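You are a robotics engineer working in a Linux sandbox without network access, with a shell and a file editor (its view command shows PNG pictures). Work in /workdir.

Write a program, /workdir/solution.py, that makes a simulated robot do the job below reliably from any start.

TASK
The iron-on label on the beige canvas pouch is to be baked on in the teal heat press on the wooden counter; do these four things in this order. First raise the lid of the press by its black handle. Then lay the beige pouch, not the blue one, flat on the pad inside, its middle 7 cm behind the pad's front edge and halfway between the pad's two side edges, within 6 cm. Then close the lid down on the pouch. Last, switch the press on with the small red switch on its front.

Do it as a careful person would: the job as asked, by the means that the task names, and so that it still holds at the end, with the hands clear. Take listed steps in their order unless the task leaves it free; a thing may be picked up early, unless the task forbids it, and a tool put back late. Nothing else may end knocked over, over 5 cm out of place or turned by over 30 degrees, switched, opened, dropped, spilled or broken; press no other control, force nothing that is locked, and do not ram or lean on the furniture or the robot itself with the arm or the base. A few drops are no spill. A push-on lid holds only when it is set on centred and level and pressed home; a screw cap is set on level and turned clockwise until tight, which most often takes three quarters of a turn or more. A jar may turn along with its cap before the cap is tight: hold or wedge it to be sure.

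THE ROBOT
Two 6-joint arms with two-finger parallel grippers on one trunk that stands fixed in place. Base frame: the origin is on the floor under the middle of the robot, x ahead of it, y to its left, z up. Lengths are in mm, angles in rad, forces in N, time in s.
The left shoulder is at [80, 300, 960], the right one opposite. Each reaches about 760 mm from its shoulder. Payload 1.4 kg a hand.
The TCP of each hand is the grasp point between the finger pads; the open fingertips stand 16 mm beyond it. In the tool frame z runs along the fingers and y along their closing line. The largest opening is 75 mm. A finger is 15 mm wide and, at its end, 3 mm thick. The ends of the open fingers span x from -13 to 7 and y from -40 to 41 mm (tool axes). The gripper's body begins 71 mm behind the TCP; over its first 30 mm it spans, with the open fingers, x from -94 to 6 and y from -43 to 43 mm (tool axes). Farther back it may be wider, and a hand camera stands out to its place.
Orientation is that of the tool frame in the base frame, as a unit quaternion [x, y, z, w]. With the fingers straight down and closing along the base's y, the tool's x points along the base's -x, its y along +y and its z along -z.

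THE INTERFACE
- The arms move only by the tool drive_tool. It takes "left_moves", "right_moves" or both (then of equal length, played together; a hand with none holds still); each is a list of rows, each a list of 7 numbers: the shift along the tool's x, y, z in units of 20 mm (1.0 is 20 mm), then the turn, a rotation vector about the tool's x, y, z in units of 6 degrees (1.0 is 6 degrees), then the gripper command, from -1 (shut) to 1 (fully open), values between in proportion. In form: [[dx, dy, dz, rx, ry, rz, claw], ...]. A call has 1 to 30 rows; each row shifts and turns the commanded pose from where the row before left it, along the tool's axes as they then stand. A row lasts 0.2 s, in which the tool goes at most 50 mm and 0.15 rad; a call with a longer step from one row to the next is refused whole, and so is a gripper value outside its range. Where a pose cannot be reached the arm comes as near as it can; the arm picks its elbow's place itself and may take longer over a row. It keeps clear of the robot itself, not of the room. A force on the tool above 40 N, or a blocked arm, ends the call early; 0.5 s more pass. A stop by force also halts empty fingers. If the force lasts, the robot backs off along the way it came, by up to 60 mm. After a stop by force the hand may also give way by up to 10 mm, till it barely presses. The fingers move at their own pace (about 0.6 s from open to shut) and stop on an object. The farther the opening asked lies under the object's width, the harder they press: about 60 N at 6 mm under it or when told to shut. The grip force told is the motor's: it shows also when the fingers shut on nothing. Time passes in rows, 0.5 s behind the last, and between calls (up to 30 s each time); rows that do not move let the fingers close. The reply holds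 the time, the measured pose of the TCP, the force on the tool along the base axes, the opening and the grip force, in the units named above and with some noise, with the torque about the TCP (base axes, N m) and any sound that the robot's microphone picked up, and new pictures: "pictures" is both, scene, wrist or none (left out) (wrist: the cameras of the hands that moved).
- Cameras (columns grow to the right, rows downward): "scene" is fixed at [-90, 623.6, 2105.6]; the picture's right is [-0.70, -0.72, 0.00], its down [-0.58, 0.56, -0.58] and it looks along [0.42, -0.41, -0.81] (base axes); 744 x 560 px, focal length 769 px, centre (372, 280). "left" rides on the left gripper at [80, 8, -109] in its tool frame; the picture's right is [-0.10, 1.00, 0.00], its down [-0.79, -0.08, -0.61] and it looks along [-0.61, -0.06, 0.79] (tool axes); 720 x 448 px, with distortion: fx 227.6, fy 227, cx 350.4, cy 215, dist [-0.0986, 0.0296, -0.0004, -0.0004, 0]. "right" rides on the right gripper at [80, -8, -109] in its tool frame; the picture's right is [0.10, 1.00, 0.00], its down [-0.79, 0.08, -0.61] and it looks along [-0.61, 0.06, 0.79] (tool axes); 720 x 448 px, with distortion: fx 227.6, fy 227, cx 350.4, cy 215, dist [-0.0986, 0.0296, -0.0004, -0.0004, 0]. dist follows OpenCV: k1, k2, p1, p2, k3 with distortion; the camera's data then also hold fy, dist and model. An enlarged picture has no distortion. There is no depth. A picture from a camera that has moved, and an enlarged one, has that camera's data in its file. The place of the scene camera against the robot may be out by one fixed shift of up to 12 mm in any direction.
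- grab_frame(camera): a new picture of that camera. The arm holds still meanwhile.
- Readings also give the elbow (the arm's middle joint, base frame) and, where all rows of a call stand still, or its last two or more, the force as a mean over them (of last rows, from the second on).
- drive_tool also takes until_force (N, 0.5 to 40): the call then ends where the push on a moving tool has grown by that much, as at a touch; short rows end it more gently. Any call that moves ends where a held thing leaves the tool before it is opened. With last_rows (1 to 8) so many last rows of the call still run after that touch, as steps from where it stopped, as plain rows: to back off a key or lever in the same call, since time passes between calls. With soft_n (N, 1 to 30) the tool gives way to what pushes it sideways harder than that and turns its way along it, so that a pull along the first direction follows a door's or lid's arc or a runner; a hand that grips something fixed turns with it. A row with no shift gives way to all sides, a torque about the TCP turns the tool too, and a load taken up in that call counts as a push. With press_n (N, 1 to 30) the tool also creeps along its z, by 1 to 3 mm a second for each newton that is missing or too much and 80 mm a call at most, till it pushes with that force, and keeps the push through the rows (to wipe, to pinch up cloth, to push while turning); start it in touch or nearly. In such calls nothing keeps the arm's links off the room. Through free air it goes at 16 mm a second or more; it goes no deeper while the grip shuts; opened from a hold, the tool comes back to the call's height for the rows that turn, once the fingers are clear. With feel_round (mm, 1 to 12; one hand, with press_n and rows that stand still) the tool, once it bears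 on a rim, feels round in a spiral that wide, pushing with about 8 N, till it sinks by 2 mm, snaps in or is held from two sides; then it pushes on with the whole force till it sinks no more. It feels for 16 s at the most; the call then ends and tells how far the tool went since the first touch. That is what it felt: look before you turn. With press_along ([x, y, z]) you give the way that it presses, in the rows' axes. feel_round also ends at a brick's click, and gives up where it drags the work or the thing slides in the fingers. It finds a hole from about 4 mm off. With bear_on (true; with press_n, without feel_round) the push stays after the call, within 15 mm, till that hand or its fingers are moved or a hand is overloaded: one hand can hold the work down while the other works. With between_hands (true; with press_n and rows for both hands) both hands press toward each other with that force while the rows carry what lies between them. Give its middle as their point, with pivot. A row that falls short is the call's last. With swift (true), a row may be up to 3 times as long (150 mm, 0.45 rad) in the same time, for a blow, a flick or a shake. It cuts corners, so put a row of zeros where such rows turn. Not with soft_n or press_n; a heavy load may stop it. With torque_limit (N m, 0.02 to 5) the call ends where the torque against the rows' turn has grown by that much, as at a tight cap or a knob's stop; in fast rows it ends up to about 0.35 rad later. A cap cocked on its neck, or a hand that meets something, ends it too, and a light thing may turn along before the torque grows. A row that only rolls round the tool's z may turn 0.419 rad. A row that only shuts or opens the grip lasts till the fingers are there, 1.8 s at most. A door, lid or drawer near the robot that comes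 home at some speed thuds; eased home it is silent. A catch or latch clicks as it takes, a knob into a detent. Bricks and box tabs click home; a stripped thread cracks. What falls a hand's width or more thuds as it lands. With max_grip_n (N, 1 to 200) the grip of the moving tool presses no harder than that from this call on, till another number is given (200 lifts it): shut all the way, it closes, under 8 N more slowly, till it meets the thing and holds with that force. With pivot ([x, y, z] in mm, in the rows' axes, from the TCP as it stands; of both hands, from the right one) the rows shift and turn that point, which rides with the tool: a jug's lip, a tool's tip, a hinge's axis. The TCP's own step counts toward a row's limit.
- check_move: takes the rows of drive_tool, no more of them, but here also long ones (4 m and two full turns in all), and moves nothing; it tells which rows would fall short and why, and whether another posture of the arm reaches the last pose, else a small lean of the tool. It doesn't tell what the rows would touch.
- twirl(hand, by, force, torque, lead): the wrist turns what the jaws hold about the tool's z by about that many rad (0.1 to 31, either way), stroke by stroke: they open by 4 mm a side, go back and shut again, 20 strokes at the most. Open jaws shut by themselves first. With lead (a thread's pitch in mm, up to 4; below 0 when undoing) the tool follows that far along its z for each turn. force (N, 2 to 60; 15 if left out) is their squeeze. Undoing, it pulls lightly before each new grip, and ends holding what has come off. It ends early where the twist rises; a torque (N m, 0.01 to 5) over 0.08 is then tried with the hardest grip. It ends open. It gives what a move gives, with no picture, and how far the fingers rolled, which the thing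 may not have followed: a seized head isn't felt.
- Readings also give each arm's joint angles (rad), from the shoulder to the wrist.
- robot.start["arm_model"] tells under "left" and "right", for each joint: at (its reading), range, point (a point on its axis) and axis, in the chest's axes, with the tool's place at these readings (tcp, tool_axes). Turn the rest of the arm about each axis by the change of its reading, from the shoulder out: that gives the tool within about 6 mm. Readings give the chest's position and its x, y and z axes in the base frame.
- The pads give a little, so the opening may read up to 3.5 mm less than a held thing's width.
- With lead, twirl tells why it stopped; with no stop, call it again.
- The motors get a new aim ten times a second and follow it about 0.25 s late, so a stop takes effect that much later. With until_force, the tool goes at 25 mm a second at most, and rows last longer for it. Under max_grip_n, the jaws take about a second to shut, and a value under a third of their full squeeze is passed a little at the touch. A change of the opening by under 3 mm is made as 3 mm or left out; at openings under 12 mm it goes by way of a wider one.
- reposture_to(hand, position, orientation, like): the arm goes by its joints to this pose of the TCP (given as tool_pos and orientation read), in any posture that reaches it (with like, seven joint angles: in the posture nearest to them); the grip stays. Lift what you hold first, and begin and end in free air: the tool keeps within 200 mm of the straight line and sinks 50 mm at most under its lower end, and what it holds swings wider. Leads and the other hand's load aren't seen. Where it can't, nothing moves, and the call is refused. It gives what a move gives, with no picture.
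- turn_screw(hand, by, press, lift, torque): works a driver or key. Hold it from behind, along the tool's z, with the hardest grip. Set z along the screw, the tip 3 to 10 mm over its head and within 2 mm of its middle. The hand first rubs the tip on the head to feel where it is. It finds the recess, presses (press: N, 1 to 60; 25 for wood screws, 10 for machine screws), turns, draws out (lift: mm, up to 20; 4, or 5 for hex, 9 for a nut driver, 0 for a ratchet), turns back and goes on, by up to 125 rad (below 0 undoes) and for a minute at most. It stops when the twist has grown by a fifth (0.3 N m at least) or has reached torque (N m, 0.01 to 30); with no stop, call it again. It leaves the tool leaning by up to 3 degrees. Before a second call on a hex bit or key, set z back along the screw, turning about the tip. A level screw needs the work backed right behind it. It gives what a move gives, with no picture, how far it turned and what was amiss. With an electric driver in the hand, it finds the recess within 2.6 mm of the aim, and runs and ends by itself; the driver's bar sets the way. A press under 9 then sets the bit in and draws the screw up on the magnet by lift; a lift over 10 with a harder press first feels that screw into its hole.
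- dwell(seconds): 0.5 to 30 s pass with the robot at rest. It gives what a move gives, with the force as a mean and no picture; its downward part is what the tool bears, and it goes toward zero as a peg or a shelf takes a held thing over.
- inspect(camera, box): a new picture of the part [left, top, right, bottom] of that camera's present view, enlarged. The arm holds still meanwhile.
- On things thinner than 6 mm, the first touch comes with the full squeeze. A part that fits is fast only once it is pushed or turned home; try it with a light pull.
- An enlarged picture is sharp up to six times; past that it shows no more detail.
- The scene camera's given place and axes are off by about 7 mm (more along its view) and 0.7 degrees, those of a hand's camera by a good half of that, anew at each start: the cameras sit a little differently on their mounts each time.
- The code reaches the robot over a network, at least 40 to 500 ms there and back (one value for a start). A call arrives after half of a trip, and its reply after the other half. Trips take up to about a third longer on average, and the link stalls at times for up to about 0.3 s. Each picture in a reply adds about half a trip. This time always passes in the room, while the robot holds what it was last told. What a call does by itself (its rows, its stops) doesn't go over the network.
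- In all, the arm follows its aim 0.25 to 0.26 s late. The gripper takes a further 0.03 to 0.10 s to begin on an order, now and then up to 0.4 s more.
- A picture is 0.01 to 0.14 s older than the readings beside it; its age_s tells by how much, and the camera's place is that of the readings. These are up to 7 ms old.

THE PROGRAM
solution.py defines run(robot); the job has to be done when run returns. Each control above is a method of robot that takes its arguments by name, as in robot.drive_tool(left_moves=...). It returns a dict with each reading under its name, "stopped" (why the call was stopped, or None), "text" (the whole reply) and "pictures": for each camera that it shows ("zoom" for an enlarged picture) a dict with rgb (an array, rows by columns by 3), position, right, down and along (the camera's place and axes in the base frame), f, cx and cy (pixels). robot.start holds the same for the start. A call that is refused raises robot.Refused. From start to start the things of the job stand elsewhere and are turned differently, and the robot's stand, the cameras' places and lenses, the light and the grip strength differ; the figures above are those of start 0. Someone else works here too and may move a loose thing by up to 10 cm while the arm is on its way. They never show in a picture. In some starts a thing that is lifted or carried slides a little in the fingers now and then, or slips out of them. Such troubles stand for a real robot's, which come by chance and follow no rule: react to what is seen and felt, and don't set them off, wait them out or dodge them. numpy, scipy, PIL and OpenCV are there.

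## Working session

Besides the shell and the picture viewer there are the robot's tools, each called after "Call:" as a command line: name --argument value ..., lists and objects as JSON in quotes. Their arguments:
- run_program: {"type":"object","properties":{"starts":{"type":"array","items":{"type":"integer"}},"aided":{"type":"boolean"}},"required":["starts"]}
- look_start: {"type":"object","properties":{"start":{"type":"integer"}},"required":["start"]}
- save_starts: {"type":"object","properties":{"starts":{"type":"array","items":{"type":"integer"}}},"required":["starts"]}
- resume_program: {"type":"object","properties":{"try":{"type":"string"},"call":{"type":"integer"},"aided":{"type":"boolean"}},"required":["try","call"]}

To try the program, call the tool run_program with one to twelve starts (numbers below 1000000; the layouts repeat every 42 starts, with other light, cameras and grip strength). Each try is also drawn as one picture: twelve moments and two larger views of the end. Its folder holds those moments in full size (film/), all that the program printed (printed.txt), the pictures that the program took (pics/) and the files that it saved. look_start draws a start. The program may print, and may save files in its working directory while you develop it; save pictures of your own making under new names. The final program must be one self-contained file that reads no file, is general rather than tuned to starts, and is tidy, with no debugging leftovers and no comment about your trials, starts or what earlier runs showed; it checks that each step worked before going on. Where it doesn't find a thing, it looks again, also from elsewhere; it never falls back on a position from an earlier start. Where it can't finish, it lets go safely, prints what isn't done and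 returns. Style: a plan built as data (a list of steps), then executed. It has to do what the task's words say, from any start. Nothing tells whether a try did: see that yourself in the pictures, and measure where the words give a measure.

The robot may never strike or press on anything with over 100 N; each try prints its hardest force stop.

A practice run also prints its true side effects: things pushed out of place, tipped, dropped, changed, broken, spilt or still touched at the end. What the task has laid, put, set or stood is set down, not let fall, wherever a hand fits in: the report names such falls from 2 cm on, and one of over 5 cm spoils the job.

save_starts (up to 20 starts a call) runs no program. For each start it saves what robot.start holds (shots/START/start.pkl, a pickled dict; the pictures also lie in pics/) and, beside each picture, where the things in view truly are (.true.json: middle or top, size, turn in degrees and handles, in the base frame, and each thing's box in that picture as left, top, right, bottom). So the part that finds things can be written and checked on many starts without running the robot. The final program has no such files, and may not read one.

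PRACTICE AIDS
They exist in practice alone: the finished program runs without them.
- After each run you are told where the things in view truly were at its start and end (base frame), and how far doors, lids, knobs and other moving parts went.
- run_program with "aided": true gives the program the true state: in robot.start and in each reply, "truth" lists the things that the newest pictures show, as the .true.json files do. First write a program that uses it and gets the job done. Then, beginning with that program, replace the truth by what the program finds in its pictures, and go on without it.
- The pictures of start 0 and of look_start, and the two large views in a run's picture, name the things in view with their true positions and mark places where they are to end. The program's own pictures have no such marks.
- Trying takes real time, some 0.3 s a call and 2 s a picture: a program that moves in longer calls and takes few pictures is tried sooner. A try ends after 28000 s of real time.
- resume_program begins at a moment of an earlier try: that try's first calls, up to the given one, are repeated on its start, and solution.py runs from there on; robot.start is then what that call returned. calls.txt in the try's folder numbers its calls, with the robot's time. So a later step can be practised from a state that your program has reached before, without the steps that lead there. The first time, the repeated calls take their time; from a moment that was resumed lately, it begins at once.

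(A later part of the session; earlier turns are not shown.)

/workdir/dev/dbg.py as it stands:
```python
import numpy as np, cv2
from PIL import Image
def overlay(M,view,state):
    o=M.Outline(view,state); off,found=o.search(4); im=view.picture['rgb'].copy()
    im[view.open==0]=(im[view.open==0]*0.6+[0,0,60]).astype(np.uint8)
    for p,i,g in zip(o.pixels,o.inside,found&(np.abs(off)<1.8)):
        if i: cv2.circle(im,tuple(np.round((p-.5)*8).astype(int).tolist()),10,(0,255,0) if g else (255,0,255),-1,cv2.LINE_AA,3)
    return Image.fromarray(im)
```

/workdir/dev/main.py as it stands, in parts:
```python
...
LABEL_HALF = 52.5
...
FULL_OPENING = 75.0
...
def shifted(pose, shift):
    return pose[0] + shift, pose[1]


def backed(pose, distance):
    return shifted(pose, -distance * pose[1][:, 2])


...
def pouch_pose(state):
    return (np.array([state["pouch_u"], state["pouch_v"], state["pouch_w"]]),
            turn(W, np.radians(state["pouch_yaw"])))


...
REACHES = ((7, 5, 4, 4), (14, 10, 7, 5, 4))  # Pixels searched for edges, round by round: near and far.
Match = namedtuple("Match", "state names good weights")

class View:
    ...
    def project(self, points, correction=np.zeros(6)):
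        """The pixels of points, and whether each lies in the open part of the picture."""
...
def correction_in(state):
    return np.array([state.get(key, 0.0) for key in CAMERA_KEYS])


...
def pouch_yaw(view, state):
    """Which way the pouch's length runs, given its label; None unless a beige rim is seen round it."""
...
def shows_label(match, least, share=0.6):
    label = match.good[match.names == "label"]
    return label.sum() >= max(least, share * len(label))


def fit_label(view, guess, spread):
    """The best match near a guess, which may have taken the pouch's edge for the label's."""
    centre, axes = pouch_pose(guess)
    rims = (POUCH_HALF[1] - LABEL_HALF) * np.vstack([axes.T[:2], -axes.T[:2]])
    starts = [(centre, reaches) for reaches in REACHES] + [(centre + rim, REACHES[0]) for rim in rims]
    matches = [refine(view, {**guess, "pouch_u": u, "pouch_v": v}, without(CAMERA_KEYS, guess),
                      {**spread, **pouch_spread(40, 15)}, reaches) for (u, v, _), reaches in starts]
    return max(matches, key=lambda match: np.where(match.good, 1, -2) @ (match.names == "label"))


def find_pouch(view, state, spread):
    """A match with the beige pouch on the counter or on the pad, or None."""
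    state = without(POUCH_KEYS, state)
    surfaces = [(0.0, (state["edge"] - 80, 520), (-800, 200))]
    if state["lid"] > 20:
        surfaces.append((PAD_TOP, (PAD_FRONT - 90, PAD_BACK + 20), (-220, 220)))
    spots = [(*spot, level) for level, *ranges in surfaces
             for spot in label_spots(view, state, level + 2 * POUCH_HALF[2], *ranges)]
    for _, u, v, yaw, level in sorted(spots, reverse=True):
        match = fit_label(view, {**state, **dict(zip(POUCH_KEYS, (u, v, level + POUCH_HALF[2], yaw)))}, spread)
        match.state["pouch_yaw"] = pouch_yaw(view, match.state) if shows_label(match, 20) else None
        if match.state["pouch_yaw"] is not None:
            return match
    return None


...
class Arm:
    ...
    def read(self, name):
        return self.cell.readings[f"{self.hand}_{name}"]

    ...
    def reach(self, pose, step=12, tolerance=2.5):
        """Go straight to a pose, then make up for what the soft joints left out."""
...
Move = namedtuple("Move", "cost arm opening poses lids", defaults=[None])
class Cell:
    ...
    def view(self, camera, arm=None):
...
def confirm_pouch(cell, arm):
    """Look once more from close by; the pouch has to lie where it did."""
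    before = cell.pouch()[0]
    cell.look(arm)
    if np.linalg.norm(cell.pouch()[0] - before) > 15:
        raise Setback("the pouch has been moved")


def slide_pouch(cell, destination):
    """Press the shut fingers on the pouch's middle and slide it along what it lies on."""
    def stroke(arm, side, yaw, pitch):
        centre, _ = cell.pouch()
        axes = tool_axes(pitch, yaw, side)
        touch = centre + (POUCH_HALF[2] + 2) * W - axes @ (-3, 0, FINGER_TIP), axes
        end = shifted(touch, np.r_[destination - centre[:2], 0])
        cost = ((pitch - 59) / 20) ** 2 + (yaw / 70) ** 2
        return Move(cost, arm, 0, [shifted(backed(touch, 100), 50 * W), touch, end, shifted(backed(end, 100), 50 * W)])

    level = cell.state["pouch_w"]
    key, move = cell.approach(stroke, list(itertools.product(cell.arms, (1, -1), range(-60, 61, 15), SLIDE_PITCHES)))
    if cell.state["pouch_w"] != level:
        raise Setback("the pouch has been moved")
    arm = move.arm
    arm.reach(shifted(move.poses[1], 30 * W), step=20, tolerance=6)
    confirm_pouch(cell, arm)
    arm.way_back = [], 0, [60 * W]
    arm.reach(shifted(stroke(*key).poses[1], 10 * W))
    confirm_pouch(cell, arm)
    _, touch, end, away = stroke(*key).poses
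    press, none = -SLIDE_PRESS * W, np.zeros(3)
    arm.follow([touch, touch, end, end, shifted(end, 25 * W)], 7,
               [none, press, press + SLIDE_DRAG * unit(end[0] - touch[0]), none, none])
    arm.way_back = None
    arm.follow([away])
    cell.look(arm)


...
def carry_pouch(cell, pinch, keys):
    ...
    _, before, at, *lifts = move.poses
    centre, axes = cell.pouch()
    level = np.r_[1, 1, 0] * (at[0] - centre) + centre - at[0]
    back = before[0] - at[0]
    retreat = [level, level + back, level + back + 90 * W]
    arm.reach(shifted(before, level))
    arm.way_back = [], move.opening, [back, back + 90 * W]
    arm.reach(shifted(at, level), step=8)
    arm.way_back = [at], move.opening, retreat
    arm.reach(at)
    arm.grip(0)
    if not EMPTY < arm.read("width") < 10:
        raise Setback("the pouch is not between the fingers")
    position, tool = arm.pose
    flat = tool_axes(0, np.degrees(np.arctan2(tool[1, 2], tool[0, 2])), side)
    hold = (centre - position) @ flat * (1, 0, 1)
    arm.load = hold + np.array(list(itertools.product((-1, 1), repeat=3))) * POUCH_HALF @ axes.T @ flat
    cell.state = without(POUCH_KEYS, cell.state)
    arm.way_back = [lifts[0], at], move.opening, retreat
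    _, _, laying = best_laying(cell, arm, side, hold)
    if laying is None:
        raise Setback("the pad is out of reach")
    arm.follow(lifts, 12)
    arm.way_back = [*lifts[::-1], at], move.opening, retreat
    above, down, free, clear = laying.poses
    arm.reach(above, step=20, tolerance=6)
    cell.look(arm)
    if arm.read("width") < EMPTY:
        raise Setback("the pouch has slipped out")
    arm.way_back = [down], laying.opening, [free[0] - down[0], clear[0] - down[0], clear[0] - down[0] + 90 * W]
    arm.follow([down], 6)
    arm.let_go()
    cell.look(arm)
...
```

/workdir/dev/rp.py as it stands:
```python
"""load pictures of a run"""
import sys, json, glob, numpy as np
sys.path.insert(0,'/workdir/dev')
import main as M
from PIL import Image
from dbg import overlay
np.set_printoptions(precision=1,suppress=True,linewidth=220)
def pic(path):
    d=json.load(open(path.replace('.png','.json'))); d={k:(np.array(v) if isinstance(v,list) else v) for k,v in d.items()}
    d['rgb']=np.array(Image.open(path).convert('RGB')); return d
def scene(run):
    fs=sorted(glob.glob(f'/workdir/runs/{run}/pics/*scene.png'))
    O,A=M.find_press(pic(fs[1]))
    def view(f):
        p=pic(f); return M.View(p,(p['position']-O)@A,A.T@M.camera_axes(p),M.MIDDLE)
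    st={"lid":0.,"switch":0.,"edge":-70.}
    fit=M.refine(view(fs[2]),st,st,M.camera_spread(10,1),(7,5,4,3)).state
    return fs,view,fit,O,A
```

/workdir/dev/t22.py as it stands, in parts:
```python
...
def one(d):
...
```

```bash
cd /workdir; python - <<'EOF'
p='dev/main.py'
s=open(p).read()
def rep(old,new):
    global s
    assert s.count(old)==1,(s.count(old),old)
    s=s.replace(old,new)
rep("""def fit_label(view""","""def label_area(view, state):
    centre, axes = pouch_pose(state)
    corners = centre + LABEL_HALF * np.array([(1, 1, 0), (1, -1, 0), (-1, -1, 0), (-1, 1, 0)]) @ axes.T
    return cv2.contourArea(view.project(corners, correction_in(state))[0].astype(np.float32))


def fit_label(view""")
rep("""        match.state["pouch_yaw"] = pouch_yaw(view, match.state) if shows_label(match, 20) else None
        if match.state["pouch_yaw"] is not None:
            return match
""","""        if shows_label(match, 20) and label_area(view, match.state) > LEAST_LABEL_AREA:
            match.state["pouch_yaw"] = pouch_yaw(view, match.state)
            if match.state["pouch_yaw"] is not None:
                return match
""")
rep("""Match = namedtuple(""","""LEAST_LABEL_AREA = 750  # Pixels; any pale speck would pass for a smaller one.
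Match = namedtuple(""")
rep("""        return Move(cost, arm, 0, [shifted(backed(touch, 100), 50 * W), touch, end, shifted(backed(end, 100), 50 * W)])
""","""        return Move(cost, arm, 0, [shifted(backed(touch, 100), 50 * W), shifted(touch, 30 * W), touch,
                                   end, shifted(end, 25 * W), shifted(backed(end, 100), 50 * W)])
""")
rep("""    arm.reach(shifted(move.poses[1], 30 * W), step=20, tolerance=6)
""","""    arm.reach(move.poses[1], step=20, tolerance=6)
""")
rep("""    arm.reach(shifted(stroke(*key).poses[1], 10 * W))
    confirm_pouch(cell, arm)
    _, touch, end, away = stroke(*key).poses
""","""    arm.reach(shifted(stroke(*key).poses[2], 10 * W))
    confirm_pouch(cell, arm)
    *_, touch, end, lifted, away = stroke(*key).poses
""")
rep("""[touch, touch, end, end, shifted(end, 25 * W)], 7,
               [none,""","""[touch, touch, end, end, lifted], 7,
               [none,""")
rep("""    arm.way_back = [at], move.opening, retreat
""","""    arm.way_back = [at], FULL_OPENING, retreat
""")
rep("""    arm.way_back = [lifts[0], at], move.opening, retreat
""","""    arm.way_back = [lifts[0], at], FULL_OPENING, retreat
""")
rep("""    arm.way_back = [*lifts[::-1], at], move.opening, retreat
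""","""    arm.way_back = [*lifts[::-1], at], FULL_OPENING, retreat
""")
open(p,'w').write(s)
EOF
awk 'length>120' dev/main.py | wc -l; sed -n '/^def slide_pouch/,/^def pinch_pose/p' dev/main.py; cd dev; cat t22.py | head -30; grep -h 'cpu\|CHOOSE' /dev/null; OMP_NUM_THREADS=1 timeout 400 python t22.py '031' | tail -8
```

```text
0
def slide_pouch(cell, destination):
    """Press the shut fingers on the pouch's middle and slide it along what it lies on."""
    def stroke(arm, side, yaw, pitch):
        centre, _ = cell.pouch()
        axes = tool_axes(pitch, yaw, side)
        touch = centre + (POUCH_HALF[2] + 2) * W - axes @ (-3, 0, FINGER_TIP), axes
        end = shifted(touch, np.r_[destination - centre[:2], 0])
        cost = ((pitch - 59) / 20) ** 2 + (yaw / 70) ** 2
        return Move(cost, arm, 0, [shifted(backed(touch, 100), 50 * W), shifted(touch, 30 * W), touch,
                                   end, shifted(end, 25 * W), shifted(backed(end, 100), 50 * W)])

    level = cell.state["pouch_w"]
    key, move = cell.approach(stroke, list(itertools.product(cell.arms, (1, -1), range(-60, 61, 15), SLIDE_PITCHES)))
    if cell.state["pouch_w"] != level:
        raise Setback("the pouch has been moved")
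    arm = move.arm
    arm.reach(move.poses[1], step=20, tolerance=6)
    confirm_pouch(cell, arm)
    arm.way_back = [], 0, [60 * W]
    arm.reach(shifted(stroke(*key).poses[2], 10 * W))
    confirm_pouch(cell, arm)
    *_, touch, end, lifted, away = stroke(*key).poses
    press, none = -SLIDE_PRESS * W, np.zeros(3)
    arm.follow([touch, touch, end, end, lifted], 7,
               [none, press, press + SLIDE_DRAG * unit(end[0] - touch[0]), none, none])
    arm.way_back = None
    arm.follow([away])
    cell.look(arm)


def pinch_pose(centre, axes, edge, side, yaw, pitch, v):
"""scene surveys of logged runs vs truth"""
from rp import *
import re, os, pickle
from multiprocessing import Pool
def one(d):
    run=os.path.basename(d); fs,view,fit,O,A=scene(run); out=[]; k=3; last=None
    for l in open(d+'/log.txt'):
        m=re.match(r'\s+survey #(\d+) (\w+) lid=([-\d.]+)',l)
        if not m: continue
        f=fs[k]; k+=1
        t=re.search(r'pouch \[(.*?)\] yaw (\d+) tilt (\d+)',l)
        if not t: continue
        c=np.array(t.group(1).split(),float); lid=float(m.group(3))
        if not (abs(c[2]-3)<1.5 or (abs(c[2]-78)<1.5 and lid>20)): continue
        st={**fit,'lid':lid}
        r=M.find_pouch(view(f),st,{})
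        if r is None: out.append((run,f[-13:],c,None)); continue
        lab=r.good[r.names=='label']
        out.append((run,f[-13:],c,np.r_[r.state['pouch_u']-c[0],r.state['pouch_v']-c[1],(r.state['pouch_yaw']-float(t.group(2))+90)%180-90,lab.sum(),len(lab)]))
    return out
if __name__=='__main__':
    ds=sorted(glob.glob('/workdir/runs/'+sys.argv[1]+'_*'))
    with Pool(2) as p: L=sum(p.map(one,ds),[])
    F=[e for e in L if e[3] is not None]; print(len(L),'found',len(F))
    bad=[e for e in F if np.linalg.norm(e[3][:2])>6 or abs(e[3][2])>5]
    print('bad',len(bad))
    for e in bad: print(*e)
    print('ratio',np.percentile([e[3][3]/e[3][4] for e in F],[1,2,5,10,25,50])*100)
138 found 98
bad 0
ratio [ 72.5  74.8  77.5  81.8  98.1 100. ]
```

Call:
run_program --starts '[75,58,87,116,106]' --aided true

```text
start 75: the program ran to its end; ended at 420 s after 177 calls; force stops 0; side effects: none; picture: runs/033_start75/film.png
truly, at the start (base frame, mm): heat press lid middle [706.0, 300.0, 957.0], turned to -0.0 degrees (shut 0.0, open 55.0); canvas pouch middle [589.0, -5.0, 853.0], turned -72.0 degrees; heat press power switch middle [539.0, 180.0, 874.0], turned to -0.0 degrees (shut 0.0, open 40.0); heat press heat dial middle [540.0, 250.0, 882.0], turned to 0.0 degrees (shut 0.0, open 180.0); creased cotton square middle [680.0, -360.0, 865.0], its own corners [[552.0, -235.0, 867.0], [551.0, -483.0, 864.0], [809.0, -482.0, 865.0], [810.0, -235.0, 864.0]], 99% lying open; wool pressing mat middle [680.0, -360.0, 856.0], turned -90.0 degrees; tumble dryer start button middle [504.0, 565.0, 760.0], slid to -0.0 (shut 0.0, open 2.0); tumble dryer power button middle [504.0, 670.0, 760.0], slid to -0.0 (shut 0.0, open 2.0)
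truly, at the end (base frame, mm): heat press lid middle [706.0, 300.0, 958.0], turned to 0.3 degrees (shut 0.0, open 55.0); canvas pouch middle [655.0, 301.0, 928.0], turned -31.0 degrees; heat press power switch middle [539.0, 180.0, 882.0], turned to 40.0 degrees (shut 0.0, open 40.0); tumble dryer start button middle [504.0, 565.0, 760.0], slid to -0.0 (shut 0.0, open 2.0)
truly, parts that move: heat press lid turns from 0 (shut) to 55 (open) degrees: -0 at the start, -0 to 52.1 on the way, 0.3 at the end; heat press power switch turns from 0 (shut) to 40 (open) degrees: -0 at the start, -0 to 40 on the way, 40 at the end; heat press heat dial turns from 0 (shut) to 180 (open) degrees: 0 at the start, 0 to 0 on the way, 0 at the end; tumble dryer start button slides from 0 (shut) to 2 (open) mm: -0 at the start, -0 to -0 on the way, -0 at the end; tumble dryer power button slides from 0 (shut) to 2 (open) mm: -0 at the start, -0 to -0 on the way, -0 at the end; pressing bench top left drawer slides from 0 (shut) to 353 (open) mm: 0 at the start, 0 to 0 on the way, 0 at the end; orange iron heat dial turns from 0 (shut) to 270 (open) degrees: 0 at the start, 0 to 0 on the way, 0 at the end; kettle switch turns from 0 (shut) to 14 (open) degrees: 0 at the start, 0 to 0 on the way, 0 at the end
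lay the beige pouch on the pad: forced abort; looking again
all steps are done

start 58: the program ran to its end; ended at 289 s after 140 calls; force stops 0; side effects: none; picture: runs/033_start58/film.png
truly, at the start (base frame, mm): heat press lid middle [706.0, 200.0, 957.0], turned to -0.0 degrees (shut 0.0, open 55.0); canvas pouch middle [611.0, -100.0, 853.0], turned -59.0 degrees; heat press power switch middle [539.0, 80.0, 874.0], turned to -0.0 degrees (shut 0.0, open 40.0); heat press heat dial middle [540.0, 150.0, 882.0], turned to 0.0 degrees (shut 0.0, open 180.0); tumble dryer start button middle [504.0, 465.0, 760.0], slid to -0.0 (shut 0.0, open 2.0); creased cotton square middle [680.0, -460.0, 865.0], its own corners [[552.0, -335.0, 867.0], [551.0, -583.0, 864.0], [809.0, -582.0, 865.0], [810.0, -335.0, 864.0]], 99% lying open; wool pressing mat middle [680.0, -460.0, 856.0], turned -90.0 degrees; tumble dryer power button middle [504.0, 570.0, 760.0], slid to -0.0 (shut 0.0, open 2.0); mug middle [650.0, 520.0, 897.0], turned -90.0 degrees
truly, at the end (base frame, mm): heat press lid middle [706.0, 200.0, 958.0], turned to 0.3 degrees (shut 0.0, open 55.0); canvas pouch middle [637.0, 202.0, 928.0], turned -24.0 degrees; heat press power switch middle [539.0, 80.0, 882.0], turned to 40.0 degrees (shut 0.0, open 40.0); tumble dryer program dial middle [496.0, 725.0, 776.0], turned to -0.0 degrees (shut 0.0, open 315.0)
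truly, parts that move: heat press lid turns from 0 (shut) to 55 (open) degrees: -0 at the start, -0 to 51.3 on the way, 0.3 at the end; heat press power switch turns from 0 (shut) to 40 (open) degrees: -0 at the start, -0 to 40 on the way, 40 at the end; heat press heat dial turns from 0 (shut) to 180 (open) degrees: 0 at the start, 0 to 0 on the way, 0 at the end; tumble dryer start button slides from 0 (shut) to 2 (open) mm: -0 at the start, -0 to -0 on the way, -0 at the end; tumble dryer power button slides from 0 (shut) to 2 (open) mm: -0 at the start, -0 to -0 on the way, -0 at the end; pressing bench top left drawer slides from 0 (shut) to 353 (open) mm: 0 at the start, 0 to 0 on the way, 0 at the end; kettle switch turns from 0 (shut) to 14 (open) degrees: 0 at the start, 0 to 0 on the way, 0 at the end; tumble dryer program dial turns from 0 (shut) to 315 (open) degrees: -0 at the start, -0 to -0 on the way, -0 at the end
lay the beige pouch on the pad: forced abort; looking again
all steps are done

start 87: the program ran to its end; ended at 345 s after 151 calls; force stops 0; side effects: none; picture: runs/033_start87/film.png
truly, at the start (base frame, mm): heat press lid middle [706.0, 300.0, 957.0], turned to -0.0 degrees (shut 0.0, open 55.0); canvas pouch middle [584.0, -6.0, 853.0], turned -84.0 degrees; heat press power switch middle [539.0, 180.0, 874.0], turned to -0.0 degrees (shut 0.0, open 40.0); heat press heat dial middle [540.0, 250.0, 882.0], turned to 0.0 degrees (shut 0.0, open 180.0); creased cotton square middle [680.0, -360.0, 865.0], its own corners [[552.0, -235.0, 867.0], [551.0, -483.0, 864.0], [809.0, -482.0, 865.0], [810.0, -235.0, 864.0]], 99% lying open; wool pressing mat middle [680.0, -360.0, 856.0], turned -90.0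 degrees; tumble dryer start button middle [504.0, 565.0, 760.0], slid to -0.0 (shut 0.0, open 2.0); tumble dryer power button middle [504.0, 670.0, 760.0], slid to -0.0 (shut 0.0, open 2.0)
truly, at the end (base frame, mm): heat press lid middle [706.0, 300.0, 958.0], turned to 0.3 degrees (shut 0.0, open 55.0); canvas pouch middle [656.0, 302.0, 928.0], turned -34.0 degrees; heat press power switch middle [539.0, 180.0, 882.0], turned to 40.0 degrees (shut 0.0, open 40.0); tumble dryer start button middle [504.0, 565.0, 760.0], slid to -0.0 (shut 0.0, open 2.0)
truly, parts that move: heat press lid turns from 0 (shut) to 55 (open) degrees: -0 at the start, -0 to 51.8 on the way, 0.3 at the end; heat press power switch turns from 0 (shut) to 40 (open) degrees: -0 at the start, -0 to 40 on the way, 40 at the end; heat press heat dial turns from 0 (shut) to 180 (open) degrees: 0 at the start, 0 to 0 on the way, 0 at the end; tumble dryer start button slides from 0 (shut) to 2 (open) mm: -0 at the start, -0 to -0 on the way, -0 at the end; tumble dryer power button slides from 0 (shut) to 2 (open) mm: -0 at the start, -0 to -0 on the way, -0 at the end; pressing bench top left drawer slides from 0 (shut) to 353 (open) mm: 0 at the start, 0 to 0 on the way, 0 at the end; kettle switch turns from 0 (shut) to 14 (open) degrees: 0 at the start, 0 to 0 on the way, 0 at the end
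lay the beige pouch on the pad: forced abort; looking again
all steps are done

start 116: the program ran to its end; ended at 365 s after 162 calls; force stops 0; side effects: none; picture: runs/033_start116/film.png
truly, at the start (base frame, mm): heat press lid middle [706.0, 300.0, 957.0], turned to -0.0 degrees (shut 0.0, open 55.0); canvas pouch middle [592.0, -4.0, 853.0], turned -130.0 degrees; heat press power switch middle [539.0, 180.0, 874.0], turned to -0.0 degrees (shut 0.0, open 40.0); heat press heat dial middle [540.0, 250.0, 882.0], turned to 0.0 degrees (shut 0.0, open 180.0); creased cotton square middle [680.0, -360.0, 865.0], its own corners [[552.0, -235.0, 867.0], [551.0, -483.0, 864.0], [809.0, -482.0, 865.0], [810.0, -235.0, 864.0]], 99% lying open; wool pressing mat middle [680.0, -360.0, 856.0], turned -90.0 degrees; tumble dryer start button middle [504.0, 565.0, 760.0], slid to -0.0 (shut 0.0, open 2.0); tumble dryer power button middle [504.0, 670.0, 760.0], slid to -0.0 (shut 0.0, open 2.0); heat press middle [755.0, 300.0, 910.0], turned -90.0 degrees
truly, at the end (base frame, mm): heat press lid middle [706.0, 300.0, 958.0], turned to 0.3 degrees (shut 0.0, open 55.0); canvas pouch middle [651.0, 302.0, 928.0], turned -101.0 degrees; heat press power switch middle [539.0, 180.0, 882.0], turned to 40.0 degrees (shut 0.0, open 40.0); heat press heat dial middle [540.0, 250.0, 882.0], turned to 0.0 degrees (shut 0.0, open 180.0)
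truly, parts that move: heat press lid turns from 0 (shut) to 55 (open) degrees: -0 at the start, -0 to 51.5 on the way, 0.3 at the end; heat press power switch turns from 0 (shut) to 40 (open) degrees: -0 at the start, -0 to 40 on the way, 40 at the end; heat press heat dial turns from 0 (shut) to 180 (open) degrees: 0 at the start, 0 to 0 on the way, 0 at the end; tumble dryer start button slides from 0 (shut) to 2 (open) mm: -0 at the start, -0 to -0 on the way, -0 at the end; tumble dryer power button slides from 0 (shut) to 2 (open) mm: -0 at the start, -0 to -0 on the way, -0 at the end; pressing bench top left drawer slides from 0 (shut) to 353 (open) mm: 0 at the start, 0 to 0 on the way, 0 at the end; kettle switch turns from 0 (shut) to 14 (open) degrees: 0 at the start, 0 to 0 on the way, 0 at the end
lay the beige pouch on the pad: the pouch has been moved; looking again
lay the beige pouch on the pad: forced abort; looking again
all steps are done

start 106: the program ran to its end; ended at 343 s after 134 calls; force stops 0; side effects: none; picture: runs/033_start106/film.png
truly, at the start (base frame, mm): heat press lid middle [676.0, -323.0, 957.0], turned to -0.0 degrees (shut 0.0, open 55.0); canvas pouch middle [383.0, -448.0, 853.0], turned 152.0 degrees; heat press power switch middle [473.0, -289.0, 874.0], turned to -0.0 degrees (shut 0.0, open 40.0); heat press heat dial middle [523.0, -241.0, 882.0], turned to 0.0 degrees (shut 0.0, open 180.0); pressing bench top left drawer middle [610.0, -440.0, 650.0], slid to 0.0 (shut 0.0, open 353.0); heat press middle [711.0, -357.0, 910.0], turned -135.0 degrees
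truly, at the end (base frame, mm): heat press lid middle [676.0, -322.0, 958.0], turned to 0.3 degrees (shut 0.0, open 55.0); canvas pouch middle [622.0, -276.0, 928.0], turned 179.0 degrees; heat press pad top [672.0, -318.0, 925.0], turned -135.0 degrees; heat press power switch middle [473.0, -289.0, 882.0], turned to 40.0 degrees (shut 0.0, open 40.0); creased cotton square middle [191.0, -771.0, 865.0], its own corners [[188.0, -592.0, 867.0], [13.0, -767.0, 864.0], [196.0, -949.0, 865.0], [371.0, -774.0, 864.0]], 99% lying open; wool pressing mat middle [191.0, -771.0, 856.0], turned -135.0 degrees
truly, parts that move: heat press lid turns from 0 (shut) to 55 (open) degrees: -0 at the start, -0 to 51.5 on the way, 0.3 at the end; heat press power switch turns from 0 (shut) to 40 (open) degrees: -0 at the start, -0 to 40 on the way, 40 at the end; heat press heat dial turns from 0 (shut) to 180 (open) degrees: 0 at the start, 0 to 0 on the way, 0 at the end; pressing bench top left drawer slides from 0 (shut) to 353 (open) mm: 0 at the start, 0 to 0 on the way, 0 at the end; tumble dryer start button slides from 0 (shut) to 2 (open) mm: -0 at the start, -0 to -0 on the way, -0 at the end; kettle switch turns from 0 (shut) to 14 (open) degrees: 0 at the start, 0 to 0 on the way, 0 at the end
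lay the beige pouch on the pad: the pouch is not where it was; looking again
lay the beige pouch on the pad: forced abort; looking again
all steps are done
```

```bash
cd /workdir; cp dev/main.py solution.py; cp dev/main.py dev/main_v5.py; grep -n 'truth\|open(\|import ' solution.py
```

```text
11:import itertools
12:from collections import Counter, namedtuple
13:from functools import partial
15:import cv2
16:import numpy as np
17:from scipy.ndimage import map_coordinates
18:from scipy.spatial.transform import Rotation
1369:def lid_is_open(cell):
```

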